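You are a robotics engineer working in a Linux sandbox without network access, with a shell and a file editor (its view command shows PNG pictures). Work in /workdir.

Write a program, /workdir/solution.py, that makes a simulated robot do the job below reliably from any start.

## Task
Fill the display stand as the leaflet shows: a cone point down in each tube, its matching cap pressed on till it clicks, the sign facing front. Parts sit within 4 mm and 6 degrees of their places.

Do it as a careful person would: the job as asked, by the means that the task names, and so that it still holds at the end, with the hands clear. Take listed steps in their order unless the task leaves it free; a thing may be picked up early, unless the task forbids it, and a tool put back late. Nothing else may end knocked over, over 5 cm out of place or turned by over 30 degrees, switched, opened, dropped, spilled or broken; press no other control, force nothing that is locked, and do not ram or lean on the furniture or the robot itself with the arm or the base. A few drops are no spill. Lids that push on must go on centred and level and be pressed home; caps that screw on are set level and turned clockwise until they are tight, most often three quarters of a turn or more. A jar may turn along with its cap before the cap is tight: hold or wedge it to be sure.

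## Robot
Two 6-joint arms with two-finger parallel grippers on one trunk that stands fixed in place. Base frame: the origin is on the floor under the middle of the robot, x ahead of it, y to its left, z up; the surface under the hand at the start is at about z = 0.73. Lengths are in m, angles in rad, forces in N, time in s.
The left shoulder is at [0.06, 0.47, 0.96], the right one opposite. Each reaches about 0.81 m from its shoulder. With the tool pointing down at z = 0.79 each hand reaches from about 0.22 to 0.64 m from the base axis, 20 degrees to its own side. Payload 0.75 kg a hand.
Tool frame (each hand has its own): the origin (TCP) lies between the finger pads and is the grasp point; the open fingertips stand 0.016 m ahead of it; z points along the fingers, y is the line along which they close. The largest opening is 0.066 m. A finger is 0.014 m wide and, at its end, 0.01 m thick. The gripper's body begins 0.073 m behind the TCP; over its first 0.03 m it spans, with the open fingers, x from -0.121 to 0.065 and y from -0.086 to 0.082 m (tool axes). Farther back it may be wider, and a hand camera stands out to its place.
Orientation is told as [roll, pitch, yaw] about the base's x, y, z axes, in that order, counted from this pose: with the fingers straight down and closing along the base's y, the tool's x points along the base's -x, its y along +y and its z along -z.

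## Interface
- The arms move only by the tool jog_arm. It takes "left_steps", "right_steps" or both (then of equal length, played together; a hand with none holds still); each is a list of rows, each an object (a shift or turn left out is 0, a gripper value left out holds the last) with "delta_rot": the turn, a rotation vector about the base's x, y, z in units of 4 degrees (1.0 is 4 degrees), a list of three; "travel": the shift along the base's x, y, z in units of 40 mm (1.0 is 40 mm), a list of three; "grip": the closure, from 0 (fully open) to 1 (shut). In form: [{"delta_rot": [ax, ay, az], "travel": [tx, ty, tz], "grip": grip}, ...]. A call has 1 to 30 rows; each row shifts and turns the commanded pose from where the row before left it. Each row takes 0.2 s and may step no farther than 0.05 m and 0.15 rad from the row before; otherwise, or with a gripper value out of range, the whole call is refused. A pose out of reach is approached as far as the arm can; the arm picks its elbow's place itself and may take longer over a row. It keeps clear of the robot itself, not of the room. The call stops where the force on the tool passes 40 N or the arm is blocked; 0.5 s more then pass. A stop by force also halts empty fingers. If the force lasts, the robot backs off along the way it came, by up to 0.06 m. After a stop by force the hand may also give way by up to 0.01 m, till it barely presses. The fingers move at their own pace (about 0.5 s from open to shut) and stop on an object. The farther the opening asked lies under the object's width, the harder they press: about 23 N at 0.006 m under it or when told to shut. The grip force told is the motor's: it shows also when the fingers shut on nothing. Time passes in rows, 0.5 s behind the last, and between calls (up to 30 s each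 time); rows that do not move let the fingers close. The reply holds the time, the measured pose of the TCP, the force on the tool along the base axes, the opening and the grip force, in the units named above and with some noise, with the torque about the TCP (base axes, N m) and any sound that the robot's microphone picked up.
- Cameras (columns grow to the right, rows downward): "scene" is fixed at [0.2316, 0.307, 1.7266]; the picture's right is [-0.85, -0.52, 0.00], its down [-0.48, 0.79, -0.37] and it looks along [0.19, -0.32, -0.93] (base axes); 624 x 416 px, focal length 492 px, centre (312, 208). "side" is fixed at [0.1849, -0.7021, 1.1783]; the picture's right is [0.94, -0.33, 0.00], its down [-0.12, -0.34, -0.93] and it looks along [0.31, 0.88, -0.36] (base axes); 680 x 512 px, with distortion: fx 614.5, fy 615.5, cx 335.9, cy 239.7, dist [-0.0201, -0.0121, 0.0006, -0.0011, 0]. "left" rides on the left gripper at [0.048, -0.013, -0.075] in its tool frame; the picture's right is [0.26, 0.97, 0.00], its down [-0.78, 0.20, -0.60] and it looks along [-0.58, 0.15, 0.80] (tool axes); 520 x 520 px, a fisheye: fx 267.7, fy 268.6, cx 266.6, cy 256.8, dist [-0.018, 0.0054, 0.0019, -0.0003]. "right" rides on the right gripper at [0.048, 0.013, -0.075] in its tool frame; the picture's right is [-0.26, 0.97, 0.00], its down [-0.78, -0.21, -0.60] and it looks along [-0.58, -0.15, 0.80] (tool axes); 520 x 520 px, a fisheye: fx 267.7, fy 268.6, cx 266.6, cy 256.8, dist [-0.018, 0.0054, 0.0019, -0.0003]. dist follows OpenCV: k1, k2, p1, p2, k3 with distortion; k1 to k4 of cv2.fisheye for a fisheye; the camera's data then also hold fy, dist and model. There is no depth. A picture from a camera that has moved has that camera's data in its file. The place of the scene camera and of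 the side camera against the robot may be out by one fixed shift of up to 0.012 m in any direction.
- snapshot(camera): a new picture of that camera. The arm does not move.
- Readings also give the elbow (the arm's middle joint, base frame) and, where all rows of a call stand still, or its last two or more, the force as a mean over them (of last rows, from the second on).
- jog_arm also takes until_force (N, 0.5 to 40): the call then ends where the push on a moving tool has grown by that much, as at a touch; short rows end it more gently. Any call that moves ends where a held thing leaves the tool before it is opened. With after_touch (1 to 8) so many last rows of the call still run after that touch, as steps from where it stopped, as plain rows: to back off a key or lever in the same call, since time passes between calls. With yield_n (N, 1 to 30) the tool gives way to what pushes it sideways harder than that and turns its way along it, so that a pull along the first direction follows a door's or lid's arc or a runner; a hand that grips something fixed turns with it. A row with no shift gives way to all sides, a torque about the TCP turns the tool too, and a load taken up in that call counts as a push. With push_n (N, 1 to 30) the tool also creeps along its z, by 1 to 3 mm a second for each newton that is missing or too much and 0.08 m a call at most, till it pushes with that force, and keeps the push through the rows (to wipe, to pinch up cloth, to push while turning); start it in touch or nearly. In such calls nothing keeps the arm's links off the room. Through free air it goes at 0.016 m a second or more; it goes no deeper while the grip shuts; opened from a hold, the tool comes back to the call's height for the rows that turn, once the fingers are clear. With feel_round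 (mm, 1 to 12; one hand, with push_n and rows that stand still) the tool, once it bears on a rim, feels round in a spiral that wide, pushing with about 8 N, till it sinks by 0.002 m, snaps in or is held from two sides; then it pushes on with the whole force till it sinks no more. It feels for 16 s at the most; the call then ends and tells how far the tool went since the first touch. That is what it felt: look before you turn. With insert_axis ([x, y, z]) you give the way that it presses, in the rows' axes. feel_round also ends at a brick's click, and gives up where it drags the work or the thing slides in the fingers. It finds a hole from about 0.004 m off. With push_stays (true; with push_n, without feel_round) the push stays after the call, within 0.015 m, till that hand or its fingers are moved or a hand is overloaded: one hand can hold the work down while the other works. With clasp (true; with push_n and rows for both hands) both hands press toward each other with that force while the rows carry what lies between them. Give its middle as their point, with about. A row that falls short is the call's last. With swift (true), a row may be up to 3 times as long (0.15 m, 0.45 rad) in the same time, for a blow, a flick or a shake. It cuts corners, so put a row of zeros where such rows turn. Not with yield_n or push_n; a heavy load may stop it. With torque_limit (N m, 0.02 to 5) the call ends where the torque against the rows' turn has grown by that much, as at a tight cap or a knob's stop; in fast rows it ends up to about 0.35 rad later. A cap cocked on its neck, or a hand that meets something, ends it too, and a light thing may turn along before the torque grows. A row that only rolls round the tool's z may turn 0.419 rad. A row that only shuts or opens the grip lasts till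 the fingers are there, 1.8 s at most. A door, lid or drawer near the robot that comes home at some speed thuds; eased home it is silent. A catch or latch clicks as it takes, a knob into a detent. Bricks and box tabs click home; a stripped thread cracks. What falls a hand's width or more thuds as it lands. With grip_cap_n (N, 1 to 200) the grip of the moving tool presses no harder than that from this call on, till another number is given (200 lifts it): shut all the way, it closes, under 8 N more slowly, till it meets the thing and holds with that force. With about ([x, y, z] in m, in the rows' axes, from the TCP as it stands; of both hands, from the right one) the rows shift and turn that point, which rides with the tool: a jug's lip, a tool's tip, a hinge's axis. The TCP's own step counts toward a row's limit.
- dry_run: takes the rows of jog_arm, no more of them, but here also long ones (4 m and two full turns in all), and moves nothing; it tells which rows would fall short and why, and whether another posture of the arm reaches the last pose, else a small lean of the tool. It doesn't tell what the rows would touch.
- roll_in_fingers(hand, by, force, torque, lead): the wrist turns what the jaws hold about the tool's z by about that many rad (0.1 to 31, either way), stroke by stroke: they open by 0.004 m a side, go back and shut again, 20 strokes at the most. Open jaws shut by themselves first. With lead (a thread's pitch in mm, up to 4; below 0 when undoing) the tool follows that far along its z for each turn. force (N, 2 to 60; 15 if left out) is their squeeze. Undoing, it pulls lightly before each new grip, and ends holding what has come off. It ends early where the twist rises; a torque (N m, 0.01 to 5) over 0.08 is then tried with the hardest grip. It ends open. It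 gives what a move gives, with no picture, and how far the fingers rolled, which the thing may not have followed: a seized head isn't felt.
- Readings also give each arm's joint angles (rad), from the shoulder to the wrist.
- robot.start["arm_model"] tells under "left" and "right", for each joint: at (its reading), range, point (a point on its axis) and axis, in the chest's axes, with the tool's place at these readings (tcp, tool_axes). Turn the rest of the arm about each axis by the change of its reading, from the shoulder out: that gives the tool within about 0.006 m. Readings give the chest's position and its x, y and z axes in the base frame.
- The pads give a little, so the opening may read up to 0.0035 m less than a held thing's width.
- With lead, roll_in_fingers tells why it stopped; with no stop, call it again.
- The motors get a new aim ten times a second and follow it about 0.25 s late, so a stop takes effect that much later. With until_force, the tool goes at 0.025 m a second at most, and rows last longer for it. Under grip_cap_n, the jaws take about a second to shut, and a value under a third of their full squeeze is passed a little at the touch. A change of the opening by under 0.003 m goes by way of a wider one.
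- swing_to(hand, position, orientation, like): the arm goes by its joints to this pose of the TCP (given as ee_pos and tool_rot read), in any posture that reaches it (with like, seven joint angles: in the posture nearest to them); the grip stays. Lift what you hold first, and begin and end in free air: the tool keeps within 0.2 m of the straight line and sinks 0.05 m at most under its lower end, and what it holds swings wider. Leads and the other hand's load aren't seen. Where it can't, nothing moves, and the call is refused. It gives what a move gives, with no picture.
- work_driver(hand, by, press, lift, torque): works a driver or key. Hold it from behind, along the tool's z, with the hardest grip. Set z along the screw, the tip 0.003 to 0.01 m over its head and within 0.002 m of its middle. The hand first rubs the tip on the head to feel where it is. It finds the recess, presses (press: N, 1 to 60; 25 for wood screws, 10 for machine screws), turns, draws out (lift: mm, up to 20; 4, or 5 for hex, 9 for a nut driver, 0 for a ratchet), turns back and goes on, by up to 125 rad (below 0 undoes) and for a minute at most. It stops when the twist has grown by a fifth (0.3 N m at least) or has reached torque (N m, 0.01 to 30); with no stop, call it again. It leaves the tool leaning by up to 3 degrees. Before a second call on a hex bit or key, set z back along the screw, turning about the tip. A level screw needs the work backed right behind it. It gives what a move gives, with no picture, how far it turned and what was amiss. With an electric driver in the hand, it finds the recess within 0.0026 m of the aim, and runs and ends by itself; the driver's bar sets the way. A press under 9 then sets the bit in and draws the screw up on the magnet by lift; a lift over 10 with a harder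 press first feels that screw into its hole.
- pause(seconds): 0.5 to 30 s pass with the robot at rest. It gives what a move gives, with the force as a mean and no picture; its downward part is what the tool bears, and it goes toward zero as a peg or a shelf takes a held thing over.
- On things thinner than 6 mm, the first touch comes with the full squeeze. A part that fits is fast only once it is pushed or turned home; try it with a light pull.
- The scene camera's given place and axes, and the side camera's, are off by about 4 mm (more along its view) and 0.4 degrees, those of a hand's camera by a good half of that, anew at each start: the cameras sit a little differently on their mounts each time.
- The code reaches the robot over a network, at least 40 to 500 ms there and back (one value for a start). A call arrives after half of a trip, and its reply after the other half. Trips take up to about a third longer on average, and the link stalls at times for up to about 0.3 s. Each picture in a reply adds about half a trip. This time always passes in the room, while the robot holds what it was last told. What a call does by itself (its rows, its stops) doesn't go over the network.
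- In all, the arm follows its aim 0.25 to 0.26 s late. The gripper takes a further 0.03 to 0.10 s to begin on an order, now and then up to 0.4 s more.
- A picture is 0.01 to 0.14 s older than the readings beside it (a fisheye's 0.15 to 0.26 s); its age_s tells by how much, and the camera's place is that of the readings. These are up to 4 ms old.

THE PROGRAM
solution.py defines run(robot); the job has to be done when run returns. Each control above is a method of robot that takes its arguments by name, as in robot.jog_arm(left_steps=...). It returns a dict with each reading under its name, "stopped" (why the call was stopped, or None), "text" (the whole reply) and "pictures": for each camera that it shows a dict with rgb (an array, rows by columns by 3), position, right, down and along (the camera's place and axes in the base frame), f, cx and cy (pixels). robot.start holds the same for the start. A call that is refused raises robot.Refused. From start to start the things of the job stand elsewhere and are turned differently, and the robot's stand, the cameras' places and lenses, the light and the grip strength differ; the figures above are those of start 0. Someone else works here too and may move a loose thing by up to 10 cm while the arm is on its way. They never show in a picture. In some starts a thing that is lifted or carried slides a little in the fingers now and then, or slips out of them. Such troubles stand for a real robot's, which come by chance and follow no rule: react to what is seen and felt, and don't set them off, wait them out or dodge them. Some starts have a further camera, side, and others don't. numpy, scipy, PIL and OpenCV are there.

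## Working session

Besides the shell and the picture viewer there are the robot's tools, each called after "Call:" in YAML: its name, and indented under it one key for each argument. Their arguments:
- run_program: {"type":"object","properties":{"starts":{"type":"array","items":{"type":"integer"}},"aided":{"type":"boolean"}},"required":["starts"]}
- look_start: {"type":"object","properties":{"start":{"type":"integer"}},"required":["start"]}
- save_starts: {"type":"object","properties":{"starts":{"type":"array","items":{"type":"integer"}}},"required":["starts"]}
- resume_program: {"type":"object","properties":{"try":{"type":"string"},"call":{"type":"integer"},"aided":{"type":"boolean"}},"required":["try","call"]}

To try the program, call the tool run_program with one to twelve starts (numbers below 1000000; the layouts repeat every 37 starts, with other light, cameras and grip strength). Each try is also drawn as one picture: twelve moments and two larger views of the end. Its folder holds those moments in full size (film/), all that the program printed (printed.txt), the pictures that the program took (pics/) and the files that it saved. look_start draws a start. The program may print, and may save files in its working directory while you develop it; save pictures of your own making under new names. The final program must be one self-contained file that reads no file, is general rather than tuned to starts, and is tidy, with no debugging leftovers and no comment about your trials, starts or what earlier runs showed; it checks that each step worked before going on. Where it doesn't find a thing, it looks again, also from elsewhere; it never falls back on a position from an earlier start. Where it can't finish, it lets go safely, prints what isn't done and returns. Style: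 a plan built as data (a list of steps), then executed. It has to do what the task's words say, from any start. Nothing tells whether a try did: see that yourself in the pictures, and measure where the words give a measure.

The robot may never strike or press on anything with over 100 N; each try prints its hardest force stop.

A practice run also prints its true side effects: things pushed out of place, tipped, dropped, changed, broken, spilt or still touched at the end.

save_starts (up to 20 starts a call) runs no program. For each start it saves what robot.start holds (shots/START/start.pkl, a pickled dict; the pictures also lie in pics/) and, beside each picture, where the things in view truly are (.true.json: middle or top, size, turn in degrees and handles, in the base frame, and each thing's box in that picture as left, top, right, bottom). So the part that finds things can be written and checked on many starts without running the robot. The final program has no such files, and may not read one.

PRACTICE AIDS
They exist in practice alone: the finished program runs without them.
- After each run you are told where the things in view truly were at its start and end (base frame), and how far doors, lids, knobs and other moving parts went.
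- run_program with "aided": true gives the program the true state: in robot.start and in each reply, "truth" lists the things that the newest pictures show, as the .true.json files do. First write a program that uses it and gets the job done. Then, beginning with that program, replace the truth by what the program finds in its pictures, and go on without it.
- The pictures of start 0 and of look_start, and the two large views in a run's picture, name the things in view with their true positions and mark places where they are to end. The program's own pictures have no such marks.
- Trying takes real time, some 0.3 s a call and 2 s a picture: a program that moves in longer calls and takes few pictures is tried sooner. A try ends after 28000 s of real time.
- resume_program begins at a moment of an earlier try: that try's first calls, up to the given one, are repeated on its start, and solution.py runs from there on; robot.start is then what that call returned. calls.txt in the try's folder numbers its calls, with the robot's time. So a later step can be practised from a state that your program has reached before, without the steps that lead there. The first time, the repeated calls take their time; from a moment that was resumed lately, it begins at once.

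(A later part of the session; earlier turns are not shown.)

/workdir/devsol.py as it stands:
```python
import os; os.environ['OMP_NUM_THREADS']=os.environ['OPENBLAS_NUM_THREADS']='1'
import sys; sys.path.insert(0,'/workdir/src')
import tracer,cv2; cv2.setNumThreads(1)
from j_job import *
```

View /workdir/v/m.png

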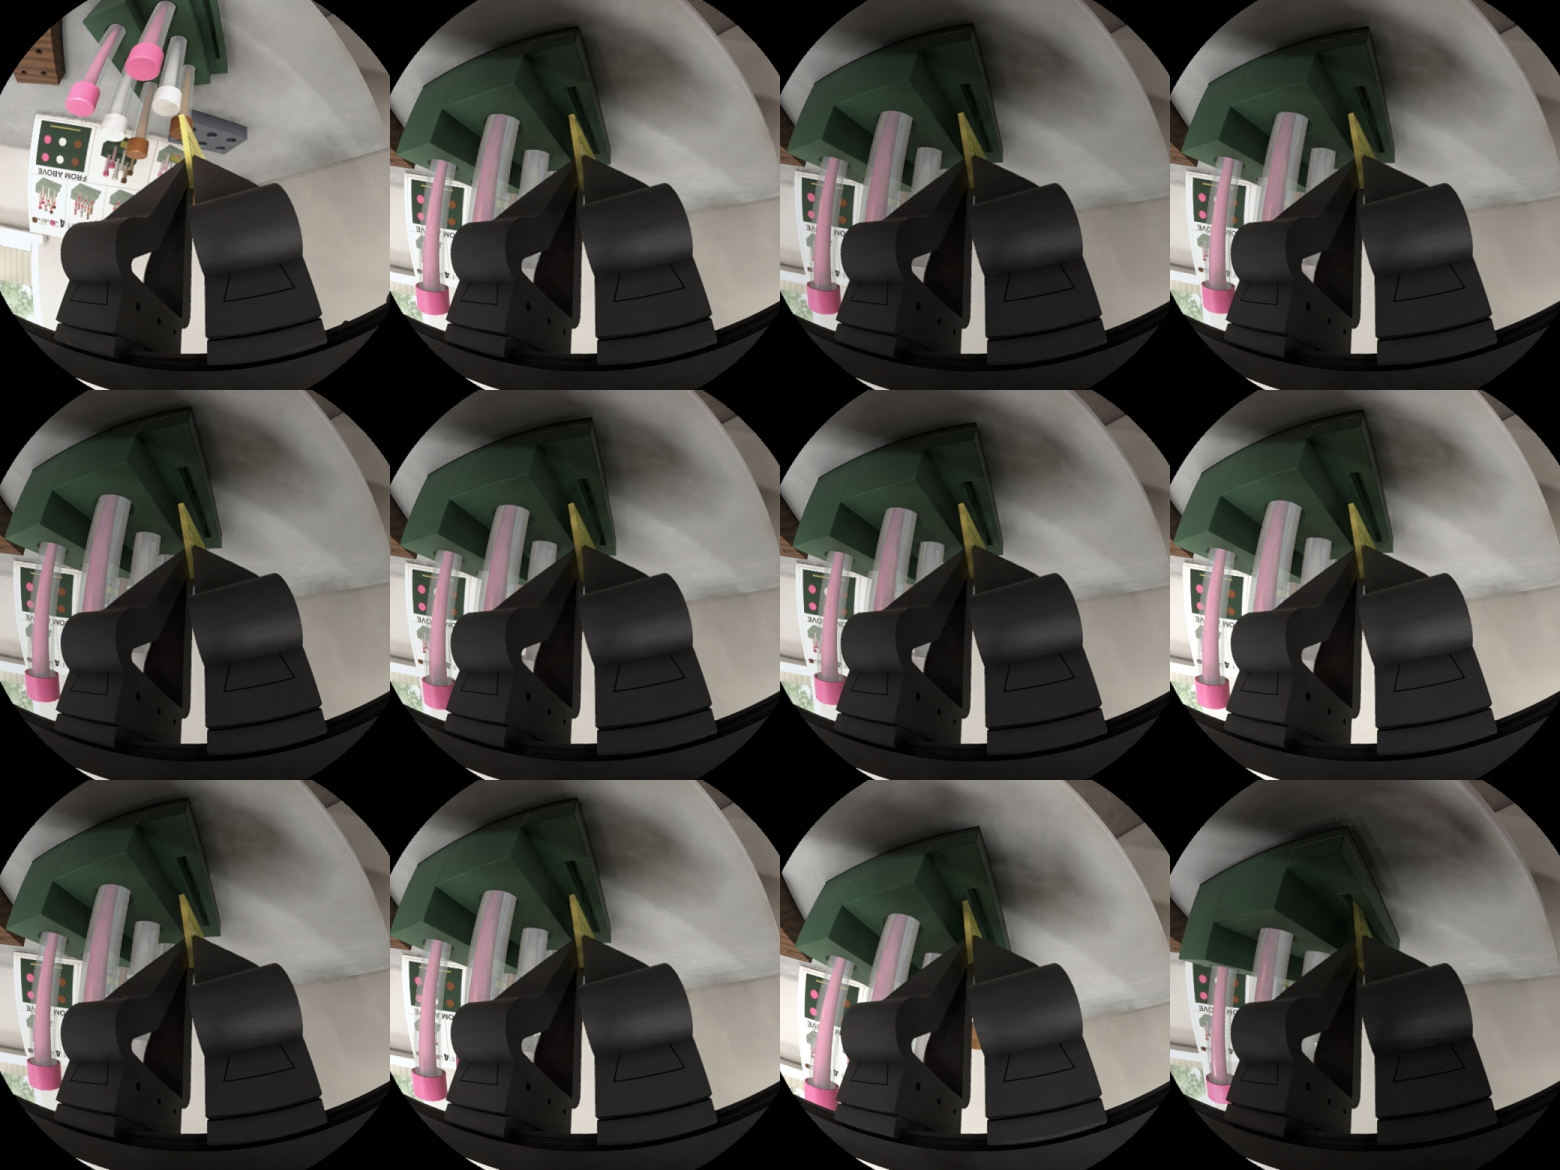

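```bash
cd /workdir && cp -r src src_bak6 && cp devsol.py solution.py && cat src/g_arm.py src/e_world.py
```

```text
from f_find import *  # DEV

# ------------------------------------------------------------------ moving
#
# A joint stays put till its aim leaves a band of friction, and then trails the aim by the band's edge.
# The aims are given with that lag added; the lag is learnt from where the joints come to rest.

RESTING_LAG = np.array([0.0, -0.024, -0.006, 0.0, 0.0, 0.0])
COMMAND_DOUBT = np.array([0.003, 0.003, 0.005, 0.006, 0.01, 0.006])
STIFFNESS = np.array([100.0, 250.0, 225.0, 15.0, 37.0, 10.0])
ROW_SHIFT, ROW_TURN = 0.048, 0.145
FAST, SLOW, CREEP = 0.03, 0.008, 0.003


def extent(way):
    """The length of a shift and turn, the turn counted at the end of a lever."""
    return max(np.linalg.norm(way[:3]), 0.2 * np.linalg.norm(way[3:]), 1e-6)


def eased(length, step):
    """The shares of a way after each row, slowing toward its end."""
    shares, left = [], length
    while left > 0:
        left = left - min(step, left / 2) if left > min(step, CREEP) else 0.0
        shares.append(1 - left / length)
    return np.array(shares)


class Arm:
    def __init__(self, robot, world, side):
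        self.robot, self.world, self.side, self.hand = robot, world, side, world.hands[side]
        self.sounds, self.has_touched = "", False
        self.take(robot.start)
        self.command = forward(side, self.hand.q + RESTING_LAG)
        self.way = np.zeros(6)
        self.trim = np.zeros(12)
        self.trim_cov = np.diag(np.r_[COMMAND_DOUBT, [0.002] * 6, [0.001] * 6] ** 2)

    def take(self, reply):
        """Keep the readings of a reply."""
        side = self.side
        angles = joints_from_reading(side, reply[side + "_joint angles"])
        R = Rotation.from_euler("xyz", reply[side + "_tool_rot"]).as_matrix() @ TOOL_DOWN
        self.read_pose(pose(R, reply[side + "_ee_pos"]), angles)
        self.hand.opening = reply[side + "_grip_width"]
        self.squeeze = reply[side + "_gripper_force"]  # DEV
        self.sounds += str(reply.get("heard") or "")
        self.reply = reply

    @property
    def clicked(self):
        """Whether a cap has been heard to snap on, and not to pop off since."""
        return self.sounds.rfind("snap") > self.sounds.rfind("pop")

    def read_pose(self, T, near):
        q = inverse(self.side, T, near)
        self.hand.read(q if q is not None and np.abs(q - near).max() < 0.05 else near)

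    def look(self):
        picture = Picture(self.robot.snapshot(camera=self.side)["pictures"][self.side])
        self.read_pose(picture.T @ inv(CAMERA_MOUNT[self.side]), self.hand.q)
        self.hand.wander()
        trace("look", arm=self, picture=picture)  # DEV
        return HandView(self.hand, picture)

    def lag(self, q, way):
        torque = weight_torques(self.side, q)
        middle = [0, -0.0076 - 0.0024 * torque[1], -0.006, -0.01 * torque[3], -0.005 * torque[4], 0]
        half = [0.0026, 0.0102 + 0.0012 * torque[1], 0.005, 0.003, 0.004, 0.004]
        return middle + self.trim[:6] + way * (half + self.trim[6:])

    def learn(self, distance):
        """Narrow the commanded pose and the lags from where the joints have come to rest."""
        q = self.hand.q
        aims = inverse(self.side, self.command, q)
        if aims is None:
            return
        self.trim_cov[6:12, 6:12] += np.eye(6) * 0.001 ** 2 * min(distance / 0.1, 2.0)
        H = np.hstack([-np.linalg.pinv(jacobian(self.side, q), 1e-2), np.eye(6), np.diag(self.way)])
        miss = aims - q - self.lag(q, self.way)
        noise = np.where(np.abs(self.way) > 0.99, [0.001, 0.0015, 0.002, 0.003, 0.003, 0.003], 0.03)
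        gain = np.linalg.solve(H @ self.trim_cov @ H.T + np.diag(noise ** 2), H @ self.trim_cov).T
        change = gain @ miss
        self.trim_cov -= gain @ H @ self.trim_cov
        self.command, self.trim = nudged(self.command, change[:6]), self.trim + change[6:]

    def play(self, commands, grip=None, **options):
        """Send commanded poses as rows."""
        rows = []
        for T in commands:
            way = gap(self.command, T)
            n = int(max(np.linalg.norm(way[:3]) / ROW_SHIFT, np.linalg.norm(way[3:]) / ROW_TURN)) + 1
            row = {"travel": (way[:3] / n / 0.04).tolist(), "delta_rot": (np.degrees(way[3:]) / n / 4).tolist()}
            rows += [row if grip is None else {**row, "grip": float(np.clip(grip, 0, 1))}] * n
            self.command = T
        for k in range(0, len(rows), 30):
            try:
                self.take(self.robot.jog_arm(**{self.side + "_steps": rows[k:k + 30]}, **options))
            except self.robot.Refused as refusal:
                self.forget_command()
                raise Trouble(f"a move was refused: {refusal}") from refusal
            trace("jog", arm=self, rows=rows[k:k + 30], options=options)  # DEV
            if self.reply["stopped"]:
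                self.forget_command()
                raise Trouble("the arm was stopped: " + self.reply["stopped"])

    def forget_command(self):
        self.way = np.zeros(6)
        self.command = forward(self.side, self.hand.q + self.lag(self.hand.q, self.way))
        self.trim_cov[:6, :6] += np.diag((3 * COMMAND_DOUBT) ** 2)

    def straight_path(self, goals, steps):
        """Joint readings, a row apart, along straight lines through true tool poses."""
        path = [self.hand.q]
        for goal, step in zip(goals, np.broadcast_to(steps, len(goals))):
            end = self.hand.joints_for(goal, path[-1])
            if end is None:
                raise Trouble("a pose is out of reach")
            start = forward(self.side, path[-1])
            way = gap(start, forward(self.side, end))
            for share in eased(extent(way), step):
                path.append(inverse(self.side, nudged(start, way * share), path[-1]))
                if path[-1] is None:
                    raise Trouble("the way leads out of reach")

    def arched_path(self, goal, arch):
        """Joint readings, a row apart, that go evenly to a true tool pose while the shoulder rises and falls."""
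        start, end = self.hand.q, self.hand.joints_for(goal)
        if end is None:
            raise Trouble("a pose is out of reach")
        t = np.linspace(0, np.pi, 30)
        path = start + np.outer(1 - np.cos(t), end - start) / 2
        path[:, 1] -= arch * np.sin(t)
        path[:, 4] = np.minimum(path[:, 4] + arch * np.sin(t) * np.cos(path[:, 3]).clip(0), JOINT_HIGH[4] - 0.05)
        poses = [forward(self.side, q) for q in path]
        along = np.cumsum([0] + [extent(gap(A, B)) for A, B in zip(poses, poses[1:])])
        marks = along[-1] * np.r_[0, eased(along[-1], FAST)]
        return np.column_stack([np.interp(marks, along, angles) for angles in path.T])

    def follow(self, path, opening=None, touching=False):
        """Take the joints along a path. With touching, the tool may be held short of its end."""
        commands = []
        for before, q in zip(path, path[1:]):
            way = np.clip(0.9 * self.way + (q - before) / 0.001, -1, 1)
            if np.abs(way - self.way).max() > 1.2:
                commands.append(forward(self.side, before + self.lag(before, way)))
            commands.append(forward(self.side, q + self.lag(q, way)))
            self.way = way
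        self.play(commands, None if opening is None else 1 - opening / FULL_OPENING)
        miss = gap(forward(self.side, path[-1]), forward(self.side, self.hand.q))
        trace("move", arm=self, miss=miss, touching=touching)  # DEV
        if touching:
            self.has_touched = True
            return
        if extent(miss) > 0.02:
            self.forget_command()
            self.world.note_stop(forward(self.side, path[-1]))
            raise Trouble("the arm fell short")
        self.learn(np.linalg.norm(np.diff(path, axis=0), axis=1).sum() / 2)

    def move(self, *goals, step=FAST, **how):
        """Go straight through true tool poses; step is the length of a row, one for all or one for each."""
        self.follow(self.straight_path(goals, step), **how)

    def settle(self, goal, tolerance):
        """Come to rest this near to a true tool pose, as far as friction allows."""
        for _ in range(3):
            if extent(gap(goal, self.hand.pose())) < tolerance:
                return
            self.move(goal, step=CREEP)

    def give(self, point):
        """How far a point that rides with the tool goes aside for each length that a load lifts it."""
        J = jacobian(self.side, self.hand.q)
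        J = J[:3] + np.cross(J[3:].T, point - self.hand.pose()[:3, 3]).T
        way = J @ (J[2] / STIFFNESS)
        return way * [1, 1, 0] / max(way[2], np.linalg.norm(way[:2]))

    def press(self, T, point, forces):
        """Bear down on a point with these forces, a row each, aiming the joints so that the tool keeps the pose T."""
        q = self.hand.joints_for(T, self.hand.q)
        J = jacobian(self.side, q)
        torque = J.T @ np.r_[-UP, np.cross(point - T[:3, 3], -UP)]
        self.way = np.clip(np.linalg.lstsq(J, np.r_[-UP, 0, 0, 0], rcond=1e-2)[0] / 0.5, -1, 1)
        self.play([forward(self.side, q + self.lag(q, self.way) + force * torque / STIFFNESS) for force in forces])

    def jaws(self, opening, force=None):
        options = {} if force is None else {"grip_cap_n": force}
        self.play([self.command], 1 - opening / FULL_OPENING, **options)
from d_shapes import *  # DEV

# ------------------------------------------------------ what is known of the room
#
# One Gaussian state holds the errors of both arms' readings and of every body's place.
# Each outline that is fitted to a picture narrows it.


class Body:
    """A thing whose pose is told in its parent's axes (None: the room's). It has no place till it is put."""

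    def __init__(self, world, name, shape, colour=None):
        self.world, self.name, self.shape, self.colour = world, name, shape, colour
        self.slot = world.allot(np.ones(6))
        self.parent = self.local = self.pivot = None
        self.home, self.last_seen, self.not_at = None, None, []
        world.things.append(self)

    def put(self, parent, local, doubt, pivot=(0, 0, 0)):
        """Give the body a place, in doubt by shifts along its own axes and turns about the pivot."""
        self.parent, self.local, self.pivot = parent, local, np.array(pivot, float)
        self.world.reset(self.slot, np.maximum(doubt, 1e-5))

    def lose(self):
        if self.known:
            self.last_seen = self.pose()
        self.parent = self.local = None

    def miss(self):
        """Give up a place that has proved wrong."""
        self.not_at.append((self.foot + self.top) / 2)
        self.lose()

    @property
    def known(self):
        return self.local is not None and (not isinstance(self.parent, Body) or self.parent.known)

    def local_pose(self, x=None):
        if self.local is None:
            raise Trouble(f"the place of the {self.name} is not known")
        error = (self.world.x if x is None else x)[self.slot]
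        R = rot(error[3:])
        return self.local @ pose(R, error[:3] + self.pivot - R @ self.pivot)

    def pose(self, x=None):
        return self.local_pose(x) if self.parent is None else self.parent.pose(x) @ self.local_pose(x)

    def slots(self):
        return self.slot if self.parent is None else np.r_[self.slot, self.parent.slots()]

    @property
    def foot(self):
        return self.pose()[:3, 3]

    @property
    def top(self):
        return apply(self.pose(), self.shape.height * UP)


class Hand:
    """Where a tool and its camera truly are, given the joints' readings."""

    def __init__(self, world, side):
        self.world, self.side = world, side
        self.offsets = world.allot([0.012, 0.015, 0.015, 0.05, 0.05, 0.05])
        self.sag = world.allot([0.002] * 4)
        self.base = world.allot([0.002, 0.002, 0.003, 0.008, 0.008, 0.001])
        self.mount = world.allot([0.002] * 3 + [0.003] * 3)
        self.stray_doubt = np.array([0.0006] * 3 + [0.002] * 3)
        self.stray = world.allot(self.stray_doubt)
        self.q, self.torques, self.opening, self.seen_at = np.zeros(6), np.zeros(6), FULL_OPENING, np.eye(4)

    def read(self, q):
        self.q, self.torques = q, weight_torques(self.side, q)

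    def pose(self, x=None, q=None):
        x = self.world.x if x is None else x
        q, torques = (self.q, self.torques) if q is None else (q, weight_torques(self.side, q))
        q = q + x[self.offsets]
        q[1:5] += x[self.sag] * torques[1:5]
        T = shifted(forward(self.side, q), -SHOULDER[self.side])
        T = shifted(pose(rot(x[self.base][3:]), x[self.base][:3]) @ T, SHOULDER[self.side])
        return nudged(T, x[self.stray])

    def slots(self):
        return np.r_[self.offsets, self.sag, self.base, self.stray]

    def balls(self):
        """The centres and radii of balls that roughly cover the arm."""
        places = chain(self.side, self.q)[1]
        links = np.concatenate([np.linspace(places[1], places[2], 9), np.linspace(places[2], places[4], 9)])
        return np.r_[links, apply(self.pose(), HAND_BALLS[:, :3])], np.r_[[0.045] * 18, HAND_BALLS[:, 3]]

    def lens(self, x=None):
        return nudged(CAMERA_MOUNT[self.side], (self.world.x if x is None else x)[self.mount])

    def joints_for(self, T, near=None):
        """The readings at which the tool truly has this pose; None where it is out of reach."""
        q = inverse(self.side, T, near)
        for _ in range(3):
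            if q is not None:
                q = inverse(self.side, T @ inv(self.pose(q=q)) @ forward(self.side, q), near)
        return q

    def wander(self):
        """What the model leaves unexplained holds only near the pose at which it was seen."""
        T = forward(self.side, self.q)
        way = gap(self.seen_at, T)
        kept = 0.97 * np.exp(-np.linalg.norm(way[:3]) / 0.15 - np.linalg.norm(way[3:]) / 0.8)
        self.world.fade(self.stray, kept, self.stray_doubt)
        self.seen_at = T


class View:
    """A picture from a camera that is fixed in the room, whose place is in doubt by the state's slot."""

    is_fixed = True

    def __init__(self, world, picture, slot):
        self.world, self.picture, self.slot = world, picture, slot
        self.mask = np.zeros((picture.height, picture.width), np.uint8)
        self.mask_arms(world.hands.values())

    def camera(self, x=None):
        return nudged(self.picture.T, (self.world.x if x is None else x)[self.slot])

    def slots(self):
        return self.slot

    def mask_arms(self, hands):
        back = inv(self.camera())
        for hand in hands:
            centres, radii = hand.balls()
            centres = apply(back, centres)
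            for centre, radius, px in zip(centres, radii, self.picture.pixels(centres)):
                if centre[2] > 0.02:
                    size = self.picture.focal[0] * radius / np.linalg.norm(centre)
                    cv2.circle(self.mask, (int(px[0]), int(px[1])), int(size) + 2, 1, -1)

    def clear(self, P):
        """Which points of the room are in the picture and not behind the robot."""
        px = self.picture.project(self.camera(), P)
        return in_frame(self.picture, px) & (read_at(self.mask, px) == 0)

    @cached_property
    def tones(self):
        """The logarithms of the picture's colours, counted from the grey of the table."""
        tones = np.log(cv2.GaussianBlur(self.picture.rgb.astype(np.float32), (0, 0), 0.6) + 4)
        table = lattice((0.22, -0.4), (0.7, 0.5), TABLE, 0.01)
        table = table[self.clear(table)]
        if len(table) < 50:
            return tones - np.median(tones)
        found = read_at(tones, self.picture.project(self.camera(), table))
        light = found.mean(1)
        return tones - np.median(found[light >= np.percentile(light, 40)], 0)

    def tones_at(self, P):
        return read_at(self.tones, self.picture.project(self.camera(), P))


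class HandView(View):
    """A picture from a hand's camera."""

    is_fixed = False

    def __init__(self, hand, picture):
        self.world, self.hand, self.picture = hand.world, hand, picture
        self.mask = np.zeros((picture.height, picture.width), np.uint8)
        for hull in hand_hulls(hand.opening)[:4]:
            between = np.linspace(0, 1, 5)[:, None, None, None]
            cloud = (hull[:, None] * between + hull[None] * (1 - between)).reshape(-1, 3)
            cv2.fillConvexPoly(self.mask, cv2.convexHull(picture.project(hand.lens(), cloud).astype(np.int32)), 1)
        self.mask[465:] = 1
        self.mask = cv2.dilate(self.mask, np.ones((5, 5)))
        self.mask_arms(other for other in self.world.hands.values() if other is not hand)

    def camera(self, x=None):
        return self.hand.pose(x) @ self.hand.lens(x)

    def slots(self):
        return np.r_[self.hand.slots(), self.hand.mount]


@dataclass
class Sighting:
    """A fitted outline in the camera's axes, its points in the body's own, and the state that would follow from it."""
    x: np.ndarray
    P: np.ndarray
    hits: np.ndarray
    outline: np.ndarray
    points: np.ndarray
    surprise: float

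    @property
    def share(self):
        return float(self.hits.mean()) if len(self.hits) else 0.0

    @property
    def score(self):
        return len(self.hits) * (self.share - 0.6)

    def stressing(self, chosen):
        """The share of the outline that was found, with some chosen samples counting for half."""
        return (self.share + self.hits[chosen].mean()) / 2 if chosen.sum() > 3 and len(self.hits) else self.share

    @property
    def foot(self):
        return self.points[:len(self.hits), 2] < 0.002

    @property
    def foot_share(self):
        return self.stressing(self.foot)

    @property
    def contour_share(self):
        points, along = self.outline[:, 0], self.outline[:, 1]
        sides = unit(np.cross(points, along)) @ points.T
        return self.stressing(np.all(sides > -2e-4, 1) | np.all(sides < 2e-4, 1))


class World:
    def __init__(self):
        self.x, self.P = np.zeros(0), np.zeros((0, 0))
        self.things, self.table, self.platform_edge = [], None, 0.18
        self.hands = {side: Hand(self, side) for side in SIDE}

    @property
    def bodies(self):
        return [body for body in self.things if body.known]

    def note_table(self):
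        """The table is sure to reach as far as the things that stand on it."""
        P = np.concatenate([apply(body.pose(), body.shape.skin) for body in self.bodies if body.shape is not LEAFLET])
        self.table = np.array([P.min(0)[:2], P.max(0)[:2]])

    def note_stop(self, T):
        """A hand that is held short of a pose near the robot has met the guard round its platform: keep farther off."""
        if T[0, 3] < self.platform_edge + 0.12:
            self.platform_edge += 0.004

    def allot(self, doubt):
        slot = len(self.x) + np.arange(len(doubt))
        self.x, self.P = np.pad(self.x, (0, len(doubt))), np.pad(self.P, (0, len(doubt)))
        self.reset(slot, doubt)
        return slot

    def fade(self, slot, kept, doubt):
        self.x[slot] *= kept
        self.P[slot] *= kept
        self.P[:, slot] *= kept
        self.P[slot, slot] += (1 - kept ** 2) * np.square(doubt)

    def reset(self, slot, doubt):
        self.fade(slot, 0.0, doubt)

    def loosen(self, slot, doubt):
        self.P[slot, slot] += np.square(doubt)

    def accept(self, sighting):
        self.x, self.P = sighting.x, sighting.P

    def hidden(self, eye, P, subject):
        """Which points of a body lie behind another. Cones show through the tubes, and tubes round the cones."""
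        out = np.zeros(P.shape[:-1], bool)
        for body in self.bodies:
            if body is not subject and {body.shape, subject.shape} != {TUBE, CONE}:
                back = inv(body.pose())
                out |= body.shape.hides(apply(back, eye), apply(back, P))
        return out

    def linearise(self, relation, slots):
        """The covariance of a pose that depends on the state, and the state's best answer to a change in it."""
        slots, T = np.unique(slots), relation(self.x)
        H = np.zeros((6, len(self.x)))
        for k in slots:
            x = self.x.copy()
            x[k] += 1e-6
            moved_T = relation(x)
            turn = moved_T[:3, :3] @ T[:3, :3].T
            H[:, k] = np.r_[moved_T[:3, 3] - T[:3, 3], turn[2, 1], turn[0, 2], turn[1, 0]] / 1e-6
        cov = H @ self.P @ H.T + 1e-11 * np.eye(6)
        return cov, np.linalg.solve(cov, H @ self.P).T

    def pin(self, view, body, doubt):
        """Tie a body's place on the table to where a view shows it, so that it shares the camera's error."""
        camera = view.camera()
        cov, gain = self.linearise(lambda x: camera @ inv(view.camera(x)) @ body.pose(x), np.r_[view.slots(), body.slot])
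        info = np.diag(np.array([1 / doubt[0], 1 / doubt[0], 0, 0, 0, 1 / doubt[1]]) ** 2)
        self.P -= gain @ (cov - np.linalg.inv(np.linalg.inv(cov) + info)) @ gain.T

    def fit(self, picture, relation, slots, outline_at, faint, sample_noise=1.0):
        """Fit an outline, whose pose in the camera's axes is relation(state)."""
        cov, gain = self.linearise(relation, slots)

        def select(y):
            outline = outline_at(self.x + gain @ y)
            return lambda z: moved(relation(self.x + gain @ z), outline)

        fits = [fit_outline(picture, select, y, cov, (5, 2.5), faint, sample_noise)
                for y in first_guesses(picture, select, cov, faint)]
        best = max(fits, key=lambda f: f.hits.sum() - 0.5 * f.x @ np.linalg.solve(cov, f.x))
        x, P = self.x + gain @ best.x, self.P - gain @ (cov - best.cov) @ gain.T
        surprise = float(np.sqrt(best.x @ np.linalg.solve(cov, best.x)))
        return Sighting(x, P, best.hits, best.outline, apply(inv(relation(x)), best.outline[:, 0]), surprise)

    def sight(self, view, body):
        """Fit a body's outline to a view."""

        def outline_at(x):
            T, camera = body.pose(x), view.camera(x)
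            outline = body.shape.outline(apply(inv(T), camera[:3, 3]))
            P = apply(view.camera() @ inv(camera) @ T, outline[:, 0])
            return outline[view.clear(P) & ~self.hidden(camera[:3, 3], apply(T, outline[:, 0]), body)]

        return self.fit(view.picture, lambda x: inv(view.camera(x)) @ body.pose(x),
                        np.r_[view.slots(), body.slots()], outline_at, body.shape.faint)

    def sight_fingers(self, view):
        hand = view.hand
        outline = finger_outline(hand.lens()[:3, 3], hand.opening)
        return self.fit(view.picture, lambda x: inv(hand.lens(x)), hand.mount, lambda x: outline, 0.1, 0.7)


def first_guesses(picture, select, cov, faint, count=3):
    """Where the doubt spans many pixels, search it on a grid and return the likeliest starts for a fit."""
    place = select(np.zeros(6))
    outline = place(np.zeros(6))
    if len(outline) < 4:
        return [np.zeros(6)]
    thin = slice(None, None, 1 + len(outline) // 120)
    px = picture.pixels(outline[thin, 0])
    normal = unit(picture.pixels(outline[thin, 0] + 1e-4 * outline[thin, 1]) - px)[:, ::-1] * [1, -1]
    root = np.linalg.cholesky(cov)
    J = np.stack([(picture.pixels(place(1e-3 * c)[thin, 0]) - px) / 1e-3 for c in root.T], -1)
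    _, spans, ways = np.linalg.svd(np.einsum("ni,nik->nk", normal, J) / np.sqrt(len(px)), full_matrices=False)
    wide = int(min(np.sum(spans > 1.2), 3))
    if wide == 0:
        return [np.zeros(6)]
    step = max(1.5, (np.prod(7 * spans[:wide]) / 20000) ** (1 / wide))
    axes = [np.arange(-int(3.5 * s / step), int(3.5 * s / step) + 1) * step / s for s in spans[:wide]]
    grid = np.stack(np.meshgrid(*axes, indexing="ij"), -1)
    soft = cv2.GaussianBlur(np.log(picture.rgb.astype(np.float32) + 25), (0, 0), 0.6 * step + 0.4)
    at = px + np.einsum("nik,...k->...ni", J @ ways[:wide].T, grid)
    across = step * normal
    contrast = np.square(read_at(soft, at + across) - read_at(soft, at - across)).mean(-1) / (4 * faint) ** 2
    score = 0.4 * (contrast / (1 + contrast)).sum(-1) - 0.5 * np.square(grid).sum(-1)
    peaks = np.argwhere(score == ndimage.maximum_filter(score, 3))
    peaks = peaks[np.argsort(-score[tuple(peaks.T)])[:count]]
    return [root @ ways[:wide].T @ grid[tuple(k)] for k in peaks]
```

Call:
run_program:
  starts: [434,471]

```text
start 434: the program ran to its end; ended at 925 s after 430 calls; force stops 0; side effects: none; picture: runs/035_start434/film.png
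truly, at the start (base frame, m): display stand middle [0.389, 0.126, 0.758], turned -136.0 degrees; clear tube middle [0.541, 0.34, 0.795], turned -82.0 degrees; brown cone middle [0.5, -0.032, 0.792], turned -84.0 degrees; clear tube middle [0.547, 0.294, 0.795], turned -82.0 degrees; white cone middle [0.41, -0.042, 0.792], turned -84.0 degrees; clear tube middle [0.553, 0.249, 0.795], turned -82.0 degrees; pink cone middle [0.455, -0.037, 0.792], turned -84.0 degrees; clear tube middle [0.586, 0.346, 0.795], turned -82.0 degrees; brown cone middle [0.504, -0.07, 0.792], turned -84.0 degrees; clear tube middle [0.593, 0.3, 0.795], turned -82.0 degrees; white cone middle [0.414, -0.08, 0.792], turned -84.0 degrees; clear tube middle [0.599, 0.255, 0.795], turned -82.0 degrees; pink cone middle [0.459, -0.075, 0.792], turned -84.0 degrees; sign middle [0.52, -0.18, 0.757], turned -85.0 degrees; brown cap middle [0.363, 0.273, 0.738], turned -101.0 degrees; white cap middle [0.486, 0.418, 0.738], turned -57.0 degrees
truly, at the end (base frame, m): display stand middle [0.387, 0.121, 0.758], turned -135.0 degrees; clear tube middle [0.411, 0.162, 0.797], turned -88.0 degrees; brown cone middle [0.411, 0.161, 0.796], turned -20.0 degrees; clear tube middle [0.346, 0.097, 0.797], turned -104.0 degrees; white cone middle [0.376, 0.13, 0.797], turned -44.0 degrees; clear tube middle [0.379, 0.129, 0.797], turned -44.0 degrees; pink cone middle [0.379, 0.064, 0.816], turned -76.0 degrees; clear tube middle [0.445, 0.128, 0.816], turned -85.0 degrees; brown cone middle [0.446, 0.127, 0.816], turned -37.0 degrees; clear tube middle [0.379, 0.063, 0.816], turned -100.0 degrees; white cone middle [0.412, 0.094, 0.817], turned -37.0 degrees; clear tube middle [0.412, 0.096,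 0.816], turned -109.0 degrees; pink cone middle [0.347, 0.097, 0.797], turned -116.0 degrees; sign middle [0.455, -0.007, 0.749], turned -174.0 degrees; brown cap middle [0.411, 0.162, 0.853], turned -118.0 degrees; white cap middle [0.379, 0.129, 0.853], turned -92.0 degrees
press a white cap on tube 2: the white cap catches on the rim
stand the sign in its slot: the sign catches on the rim
stand the sign in its slot: the stand is not where it was
stand the sign in its slot: the sign has slid in the fingers
stand the sign in its slot: the sign has slipped out of the hand
stand the sign in its slot: the sign has fallen and can't be taken up again
not done: stand the sign in its slot

start 471: the program ran to its end; ended at 725 s after 363 calls; force stops 0; side effects: none; picture: runs/035_start471/film.png
truly, at the start (base frame, m): display stand middle [0.389, 0.126, 0.758], turned -136.0 degrees; clear tube middle [0.541, 0.34, 0.795], turned -82.0 degrees; brown cone middle [0.5, -0.032, 0.792], turned -84.0 degrees; clear tube middle [0.547, 0.294, 0.795], turned -82.0 degrees; white cone middle [0.41, -0.042, 0.792], turned -84.0 degrees; clear tube middle [0.553, 0.249, 0.795], turned -82.0 degrees; pink cone middle [0.455, -0.037, 0.792], turned -84.0 degrees; clear tube middle [0.587, 0.346, 0.795], turned -82.0 degrees; brown cone middle [0.504, -0.07, 0.792], turned -84.0 degrees; clear tube middle [0.593, 0.3, 0.795], turned -82.0 degrees; white cone middle [0.414, -0.08, 0.792], turned -84.0 degrees; clear tube middle [0.599, 0.255, 0.795], turned -82.0 degrees; pink cone middle [0.459, -0.075, 0.792], turned -84.0 degrees; sign middle [0.519, -0.181, 0.757], turned -85.0 degrees; brown cap middle [0.363, 0.273, 0.738], turned -101.0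 degrees; white cap middle [0.487, 0.418, 0.738], turned -57.0 degrees
truly, at the end (base frame, m): display stand middle [0.389, 0.126, 0.758], turned -136.0 degrees; clear tube middle [0.413, 0.167, 0.797], turned -88.0 degrees; brown cone middle [0.412, 0.168, 0.796], turned 5.0 degrees; clear tube middle [0.347, 0.103, 0.797], turned -99.0 degrees; white cone middle [0.381, 0.135, 0.796], turned -65.0 degrees; clear tube middle [0.38, 0.134, 0.797], turned -112.0 degrees; pink cone middle [0.379, 0.069, 0.816], turned -75.0 degrees; clear tube middle [0.447, 0.132, 0.816], turned -86.0 degrees; brown cone middle [0.445, 0.131, 0.816], turned -121.0 degrees; clear tube middle [0.38, 0.068, 0.816], turned -98.0 degrees; white cone middle [0.413, 0.101, 0.816], turned -40.0 degrees; clear tube middle [0.413, 0.1, 0.816], turned -100.0 degrees; pink cone middle [0.346, 0.101, 0.797], turned -112.0 degrees; sign middle [0.356, 0.162, 0.757], turned -136.0 degrees; brown cap middle [0.413, 0.167, 0.853], turned -105.0 degrees; white cap middle [0.38, 0.134, 0.853], turned -97.0 degrees
done
```

```bash
cd /workdir && cp good_032.py solution.py; for s in 434 471; do echo "=== $s"; n=$(grep -n "== tell the sign" runs/035_start$s/log.txt | cut -d: -f1); tail -n +$n runs/035_start$s/log.txt | grep -v "cone rack\|tube rack" | cut -c1-170 | head -150; done; cat show.py
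```

```text
=== 434
== tell the sign's front (t725)
   move l t730 miss 1.5 0.2 1.6 w38.2
   move r t735 miss 1.7 -0.3 -1.0 w66.2
  look 107 right
    sign holder 1.00(1.00)/69 s3.9 x 0.4 4.6 0.0 -0.0 -0.0 14.4
    sign 0.97(0.98)/94 s1.8 x -0.0 -0.3 0.3 10.5 4.5 -0.0
print -1.0 0.425 (t735)
== stand the sign in its slot (t735)
fetch sign cost 3.40 right tilt 40 at [38.  0. 36.] (t735)
   move r t740 miss -1.7 0.6 -1.8 w66.2
   jaws 20.3 F 0.1
   move r t747 miss -0.3 -0.8 0.5 w20.3
  look 108 right
    sign holder 0.80(0.80)/76 s2.5 x -1.0 4.6 0.0 -0.0 -0.0 11.9
    sign 0.80(0.85)/105 s2.4 x 0.0 -0.3 -0.2 -3.8 -1.2 -0.0
   move r t750 miss -0.3 0.1 0.4 w20.3
  look 109 right
    sign holder 0.69(0.72)/88 s4.4 x -0.9 4.0 0.0 -0.0 0.0 10.0
    sign 0.73(0.73)/104 s2.7 x 0.0 -0.6 0.0 -8.9 -4.9 -0.0
   move r t753 miss -0.5 0.0 0.1 w20.3
   jaws 2.1 F 31.1
   move r t758 miss -0.2 0.3 -2.3 w2.1
   move r t763 miss 0.8 -0.6 -1.3 w2.1
  look 110 right
    stand 0.90(0.95)/104 s1.7 x 2.2 -0.7 0.0 -0.0 0.0 -13.8
    sign 0.52(0.53)/33 s2.4 x -1.5 -0.4 0.9 -0.9 27.8 -0.0
   move r t767 miss 0.0 2.0 3.9 w2.1
  look 111 right
    stand 0.91(0.92)/147 s2.9 x 1.9 -0.4 0.0 -0.0 0.0 -11.8
    sign 0.39(0.38)/33 s2.0 x -1.1 -0.1 0.9 0.4 38.0 -0.0
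   move r t771 miss -0.3 2.8 7.6 T w2.1
sign entered [-0.8  4.   8.2] mouth 7.7 inside 0.0 aside [-0.8  0.9  0. ] slant 0.0 (t771)
   move r t774 miss 0.7 0.5 0.8 w2.1
  look 112 right
    stand 0.91(0.95)/150 s1.2 x 1.9 -0.3 0.0 -0.0 0.0 -11.7
    sign 0.31(0.25)/36 s1.6 x -0.8 -0.4 -0.0 1.3 14.8 -0.0
    SLID [-5.  0. -1. -3. -7.  3.] sign 0.71(0.75)/31 s2.0 x -2.8 -0.3 3.9 -4.2 7.1 0.0
   move r t778 miss -0.2 3.5 8.3 T w2.1
sign entered [-1.   5.1  9. ] mouth 7.7 inside 0.0 aside [-1.5  1.6  0. ] slant 0.0 (t778)
   move r t781 miss 0.1 -1.5 -2.5 w2.1
  look 113 right
    stand 0.90(0.95)/127 s4.7 x 1.7 -0.0 0.0 -0.0 0.0 -10.3
    sign 0.73(0.78)/30 s0.8 x -3.3 -0.3 3.3 -3.4 10.6 0.0
    SWUNG [ -3.   0.  -1.  -2. -70.   1.] sign 0.83(0.87)/29 s0.9 x 0.1 -0.1 -0.2 -2.3 -29.9 0.0
   move r t784 miss 0.4 4.0 10.6 T w2.1
sign entered [-0.6  4.3 11.2] mouth 7.7 inside 0.0 aside [-2.1 -0.4  0. ] slant 0.0 (t784)
   move r t787 miss -0.5 -0.1 -1.9 w2.1
  look 114 right
    stand 0.87(0.92)/135 s2.4 x 1.9 -0.0 0.0 -0.0 0.0 -9.5
    sign 0.66(0.68)/29 s0.5 x 0.0 -0.1 -0.1 -0.6 -31.4 0.0
   move r t792 miss 0.4 4.5 10.0 T w2.1
sign entered [ 0.8  6.3 11. ] mouth 7.7 inside 0.0 aside [0.5 2.1 0. ] slant 0.0 (t792)
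   move r t794 miss -1.2 -2.5 -5.2 w2.1
  look 115 right
    stand 0.90(0.95)/125 s2.4 x 1.9 0.0 0.0 -0.0 0.0 -8.9
    sign 0.45(0.44)/29 s0.2 x -0.0 -0.1 -0.1 -0.2 -32.1 0.0
    SWUNG [ -5.  -0.  -2.   5. -97.  -3.] sign 0.78(0.84)/27 s1.2 x -0.1 0.2 0.4 5.8 -3.3 -0.0
   move r t798 miss -0.4 3.5 12.9 T w2.0
sign entered [-0.1  3.8 13.5] mouth 7.7 inside 0.0 aside [-0.  0.  0.] slant 0.0 (t798)
   move r t801 miss -0.7 -1.1 -2.4 w1.7
  look 116 right
    stand 0.35(0.64)/127 s5.3 x 1.7 -0.3 0.0 -0.0 0.0 -9.1
    stand 0.82(0.91)/129 s1.0 x 0.6 -1.2 0.0 -0.0 0.0 -47.7
    sign 0.59(0.64)/27 s0.5 x -0.1 0.2 0.2 6.4 -3.6 -0.0
    SWUNG [  7.   1.   3.  -5. 125.   3.] sign 0.67(0.74)/30 s2.1 x 0.3 -0.4 -0.8 -6.2 -24.6 0.0
   move r t807 miss -1.3 4.0 6.0 T w1.7
sign entered [-3.1  3.6  6.5] mouth 7.7 inside 0.0 aside [-3.4 -1.7  0. ] slant 0.0 (t807)
   move r t810 miss 1.6 1.5 2.3 w1.7
  look 117 right
    stand 0.82(0.89)/163 s2.8 x -0.1 3.3 0.0 -0.0 0.0 -40.5
    sign 0.53(0.56)/30 s1.3 x 0.2 -0.5 -0.7 -10.1 -31.2 0.0
    SWUNG [ 2.  0.  1. -5. 61.  4.] sign 0.71(0.75)/31 s1.9 x -0.6 -0.2 0.7 -6.2 39.2 0.0
   move r t814 miss -1.0 4.1 5.5 T w1.7
sign entered [-0.3  6.4  5.9] mouth 7.7 inside 0.0 aside [1.7 3.4 0. ] slant 0.0 (t814)
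TROUBLE the sign catches on the rim (t814)
   move r t818 miss -1.4 -0.3 2.3 w1.7
fetch sign cost 2.57 right tilt 41 at [41.  1. 32.] (t818)
   move r t820 miss 0.7 0.9 -1.4 w1.7
  look 118 right
    stand 0.76(0.88)/129 s3.1 x 1.4 1.5 0.0 -0.0 0.0 -37.8
    sign 0.42(0.41)/31 s0.3 x -0.5 -0.2 0.7 -7.4 38.9 0.0
   move r t824 miss -1.1 2.1 1.8 w1.7
  look 119 right
    stand 0.85(0.93)/157 s2.3 x 0.8 1.1 0.0 -0.0 0.0 -39.2
    sign 0.45(0.44)/31 s0.3 x -0.5 -0.2 0.7 -7.0 40.3 0.0
    SLID [ -2.  -0.  -2.   5. -25.  -4.] sign 0.71(0.72)/31 s1.4 x 0.5 0.2 1.5 6.1 24.5 -0.0
   move r t829 miss 0.0 4.8 6.8 T w1.7
sign entered [-0.6  6.1  7.5] mouth 7.7 inside 0.0 aside [-0.8  0.9  0. ] slant 0.0 (t829)
   move r t832 miss 0.4 -0.5 -0.4 w1.7
  look 120 right
    stand 0.81(0.89)/144 s3.6 x 1.1 1.4 0.0 -0.0 0.0 -36.6
    sign 0.80(0.83)/30 s0.4 x 0.2 0.2 1.3 6.0 20.5 -0.0
    SWUNG [ 2.  0.  1. -0. 58.  0.] sign 0.87(0.89)/31 s1.5 x -0.5 -0.1 0.6 -0.4 41.7 -0.0
   move r t836 miss -0.3 4.0 5.5 T w1.7
sign entered [-1.2  5.5  6.1] mouth 7.7 inside 0.0 aside [-1.5  1.6  0. ] slant 0.0 (t836)
   move r t838 miss -1.0 -2.3 -5.4 w1.7
  look 121 right
    stand 0.30(0.27)/137 s2.8 x 1.2 1.4 0.0 -0.0 0.0 -36.1
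    stand 0.78(0.89)/156 s7.4 x 5.3 5.5 0.0 -0.0 0.0 3.4
    stand 0.30(0.27)/137 s2.8 x 1.2 1.4 0.0 -0.0 0.0 -36.1
    find stand 0.26*0.14/134 at [0.343 0.103]
    find stand 0.25*0.16/96 at [0.318 0.108]
    find stand 0.25*0.11/136 at [0.365 0.103]
TROUBLE the stand is not where it was (t838)
   move r t844 miss 1.6 -0.9 -1.5 w1.7
   move r t850 miss -0.9 0.0 2.6 w1.7
  look 122 room
    sign holder 0.97(0.99)/106 s2.8 x -1.3 6.3 0.0 -0.0 0.0 12.7
    find stand 0.40*0.34/231 at [0.375 0.142]
    find stand 0.40*0.56/243 at [0.408 0.107]
  look 123 room
    sign holder 0.80(0.82)/106 s4.0 x -0.6 6.7 0.0 -0.0 0.0 13.7
    find stand 0.33*0.22/194 at [0.36  0.097]
    find stand 0.33*0.57/161 at [0.443 0.08 ]
   move l t858 miss -0.3 0.9 0.7 w65.9
  look 124 left
    find stand 0.43*0.88/229 at [0.393 0.122]
    find stand 0.28*0.56/240 at [0.42  0.157]
    find stand 0.24*0.54/255 at [0.36 0.09]
fetch sign cost 3.03 right tilt 43 at [41.  1. 30.] (t858)
   move l t864 miss 2.7 0.2 0.0 w65.9
   move r t871 miss 1.6 0.3 -0.9 w1.7
  look 125 right
    stand 0.88(0.94)/100 s1.6 x -0.1 -1.7 0.0 -0.0 -0.0 7.7
    sign 0.41(0.41)/29 s0.4 x -0.5 -0.1 0.5 -0.4 44.7 -0.0
    SWUNG [ 27.   0.  -3.  -1. 565.   2.] sign 0.58(0.56)/48 s2.6 x -0.1 -0.0 1.9 -1.8 34.5 -0.0
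TROUBLE the sign has slid in the fingers (t871)
   move r t874 miss -1.7 0.2 -4.1 w1.7
fetch sign cost 5.36 right tilt 75 at [42.  1. 28.] > left tilt 0 at [-38.   0.  36.] (t874)
  look 126 right
    stand 0.76(0.88)/96 s0.5 x -0.1 -1.7 0.0 -0.0 -0.0 7.8
    sign 0.46(0.42)/50 s0.9 x -0.0 -0.1 2.0 -1.9 35.7 0.0
   move r t886 miss -0.1 1.2 0.1 w1.7
  look 127 right
    sign 0.22(0.20)/50 s0.2 x -0.0 -0.1 2.0 -1.8 36.1 0.0
   move l t892 miss -0.7 0.4 1.2 w65.9
  look 128 left
    sign 0.23(0.23)/103 s1.0 x -0.0 -0.1 2.0 -3.1 35.9 0.0
   move l t897 miss -7.0 -2.1 0.9 w19.5
  look 129 left
    sign 0.20(0.22)/100 s0.2 x -0.0 -0.1 2.0 -2.6 35.7 0.0
   move l t901 miss -0.8 1.0 -0.1 w19.4
   jaws 0.0 F 22.1
   heard thud stopped None
   jaws 19.8 F 0.0
   move r t905 miss -0.5 -1.3 -0.9 w19.8
   move r t910 miss 0.4 -0.4 0.1 w19.8
   move l t913 miss 3.5 2.2 -1.3 w0.0
TROUBLE the sign has slipped out of the hand (t913)
   move l t918 miss -0.5 -0.5 0.1 w65.8
=== 471
== tell the sign's front (t663)
   move l t668 miss -0.2 -0.3 1.9 w38.4
   move r t672 miss 0.8 0.4 -0.2 w65.8
  look 100 right
    sign holder 0.91(0.89)/69 s3.5 x 4.8 -4.0 0.0 0.0 0.0 9.9
    sign 0.94(0.93)/93 s4.2 x -0.2 -0.9 -0.8 33.1 -0.4 -0.0
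print -1.0 0.195 (t672)
== stand the sign in its slot (t672)
fetch sign cost 3.48 right tilt 45 at [38.  0. 36.] (t672)
   move r t683 miss 0.1 -0.1 -0.4 w20.8
  look 101 right
    sign holder 0.75(0.75)/57 s1.8 x 4.1 -4.1 0.0 0.0 0.0 8.8
    sign 0.73(0.71)/95 s1.7 x -0.1 -1.0 -0.7 40.1 -4.4 -0.0
   move r t685 miss 0.6 0.4 -0.5 w20.8
  look 102 right
    sign holder 0.68(0.72)/88 s4.4 x 4.0 -4.9 0.0 0.0 0.0 6.4
    sign 0.58(0.57)/103 s1.5 x -0.1 -1.0 -0.9 40.2 -6.7 -0.0
   move r t688 miss 0.4 -0.5 1.0 w20.8
   jaws 1.5 F 32.1
   move r t692 miss -0.9 1.3 -1.3 w1.5
   move r t698 miss -0.3 1.4 2.3 w1.5
  look 103 right
    stand 0.85(0.92)/79 s1.5 x 7.6 -2.3 0.0 -0.0 0.0 -13.5
    sign 0.89(0.94)/36 s2.4 x -1.3 -0.1 1.5 -0.4 35.8 -0.0
   move r t702 miss -1.5 -2.0 -2.3 w1.5
  look 104 right
    stand 0.81(0.91)/139 s2.3 x 7.9 -1.9 0.0 -0.0 0.0 -13.1
    sign 0.94(0.95)/35 s0.2 x -1.3 -0.1 1.5 -0.2 35.0 -0.0
   move r t704 miss 0.1 0.3 2.7 T w1.5
sign entered [-0.2  0.7  2.8] mouth 7.7 inside 0.0 aside [-0.8  0.9  0. ] slant 0.0 (t704)
   jaws 7.9 F 0.0
   move r t708 miss -1.7 -0.6 -3.6 w7.9
   jaws 11.6 F 0.1
   move r t712 miss 0.0 -3.5 -5.5 w11.7
   move r t715 miss 0.2 -0.2 0.2 w11.7
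   move r t718 miss 1.5 0.3 1.1 w66.2
  look 105 right
    stand 0.92(0.96)/166 s0.9 x 7.8 -2.0 0.0 -0.0 0.0 -17.1
    sign in slot 0.99(1.00)/101 s1.6 x -1.1 0.4 0.1 -4.4 -0.6 0.4
sign error [-1.1  0.4  0.1 -4.4 -0.6  0.4] (t718)
== put held parts back in their racks (t718)
== set down what is still held (t718)
== take the hands clear (t718)
   move r t725 miss -1.0 0.4 0.3 w66.2
import sys
from exp import *
import tracer
def show(run,ns,box=(0,0,520,520),scale=1,cols=3,over=None,gam=.8):
    Lg=[e for e in tracer.read(glob.glob(f'runs/{run}')[0]) if e['kind'] in('look','room')]; ims=[]
    for n in ns:
        W,V=tracer.view(Lg[n]); pts=np.zeros((0,2))
        if over:
            C=V.camera()
            for b in W.bodies:
                if b.name in over:
                    T=b.pose(); o=b.shape.outline(apply(inv(T),C[:3,3])); pts=np.r_[pts,V.picture.project(C,apply(T,o[:,0]))]
        im=draw(V.picture,pts=pts,scale=scale,box=box,gam=gam); cv2.putText(im,str(n),(5,20),0,.7,(0,255,255),2); ims.append(im)
    mont(ims,'v/m.png',cols)
if __name__=='__main__':
    a=sys.argv; show(a[1],eval(a[2]),**eval('dict(%s)'%(a[3] if len(a)>3 else '')))
```

```bash
cd /workdir && python show.py 035_start434 "[111,112,113,114]" "box=(200,90,320,260),scale=4,cols=4,over=['sign'],gam=.6" && cp v/m.png v/a.png && python show.py 035_start434 "[111,112]" "box=(200,90,320,260),scale=4,cols=4,gam=.6" && cp v/m.png v/b.png && python show.py 035_start471 "[104,104]" "box=(200,90,320,260),scale=4,cols=4,gam=.6" && python - <<'E'
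import cv2,numpy as np
a,b,c=[cv2.imread(f'v/{n}.png') for n in 'abm']
w=a.shape[1]//2
cv2.imwrite('v/a.png',np.vstack([a,np.hstack([b[:,:w],c[:,:w]])]))
E
grep -n "def track" -B22 -A32 src/f_find.py
```

```text
173-    rated = []
174-    for score, T, stance in [(*found, stance) for stance in stances(shape) for found in search(view, *marks(body, stance), area)]:
175-        if any(np.linalg.norm(T[:2, 3] - spot[:2]) < 0.02 for spot in shunned):
176-            continue
177-        state = world.x.copy(), world.P.copy()
178-        sighting = attempt(T, stance)
179-        fits = len(sighting.hits) >= 15 and sighting.contour_share > (0.7 if view.is_fixed else 0.6)
180-        rated.append((score * sighting.contour_share * fits, T, stance))
181-        trace("find", name=body.name, score=score, share=sighting.contour_share, n=len(sighting.hits), T=T @ stance)  # DEV
182-        world.x, world.P = state
183-    body.lose()
184-    body.last_seen = last_seen
185-    rating, *best = max(rated, key=first, default=[0])
186-    if rating > {CAP: 0.45, CONE: 0.4}.get(shape, 0.24):
187-        world.accept(attempt(*best))
188-    return body.known
189-
190-
191-def hold(hand, part, local, doubt):
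192-    part.put(hand, local, doubt, pivot=apply(inv(local), PINCH))
193-
194-
195:def track(view, part, knocked=False):
196-    """Measure how a held part lies in the fingers. A knock swings it easily; that it has slid needs clear proof."""
197-    world, hand, was = view.world, part.parent, part.local_pose()
198-    x, P = world.x, world.P
199-
200-    def rate(sighting):
201-        swing = rotvec(was[:3, :3].T @ part.local_pose(sighting.x)[:3, :3])[1]
202-        return sighting.score + np.sum(sighting.hits[sighting.foot] - 0.6) - (15 if knocked else 60) * abs(swing)
203-
204-    sighting = world.sight(view, part)
205-    trace("sight", name=part.name, sighting=sighting, slot=part.slot)  # DEV
206-    best = rate(sighting), sighting, part.local, part.pivot
207-    for swing, doubt, proof in SHIFTS:
208-        if best[1].foot_share > (0.9 if abs(swing) < 0.2 and doubt is SWUNG else 0.8):
209-            continue
210-        world.x, world.P = x.copy(), P.copy()
211-        R = rot([0, swing, 0])
212-        hold(hand, part, pose(R, PINCH - R @ PINCH) @ was, doubt)
213-        sighting = world.sight(view, part)
214-        if rate(sighting) - proof > best[0] and sighting.foot_share > 0.7:
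215-            best = rate(sighting) - proof, sighting, part.local, part.pivot
216-            trace("sight", name=f"{'SLID' if doubt is SLID else 'SWUNG'} {(gap(was, part.local_pose(sighting.x)) * 1000).round()} " + part.name, sighting=sighting, slot=part.slot)  # DEV
217-    world.x, world.P = x, P
218-    _, sighting, part.local, part.pivot = best
219-    if sighting.foot_share > 0.5:
220-        world.accept(sighting)
221-    return sighting.foot_share > 0.5
```

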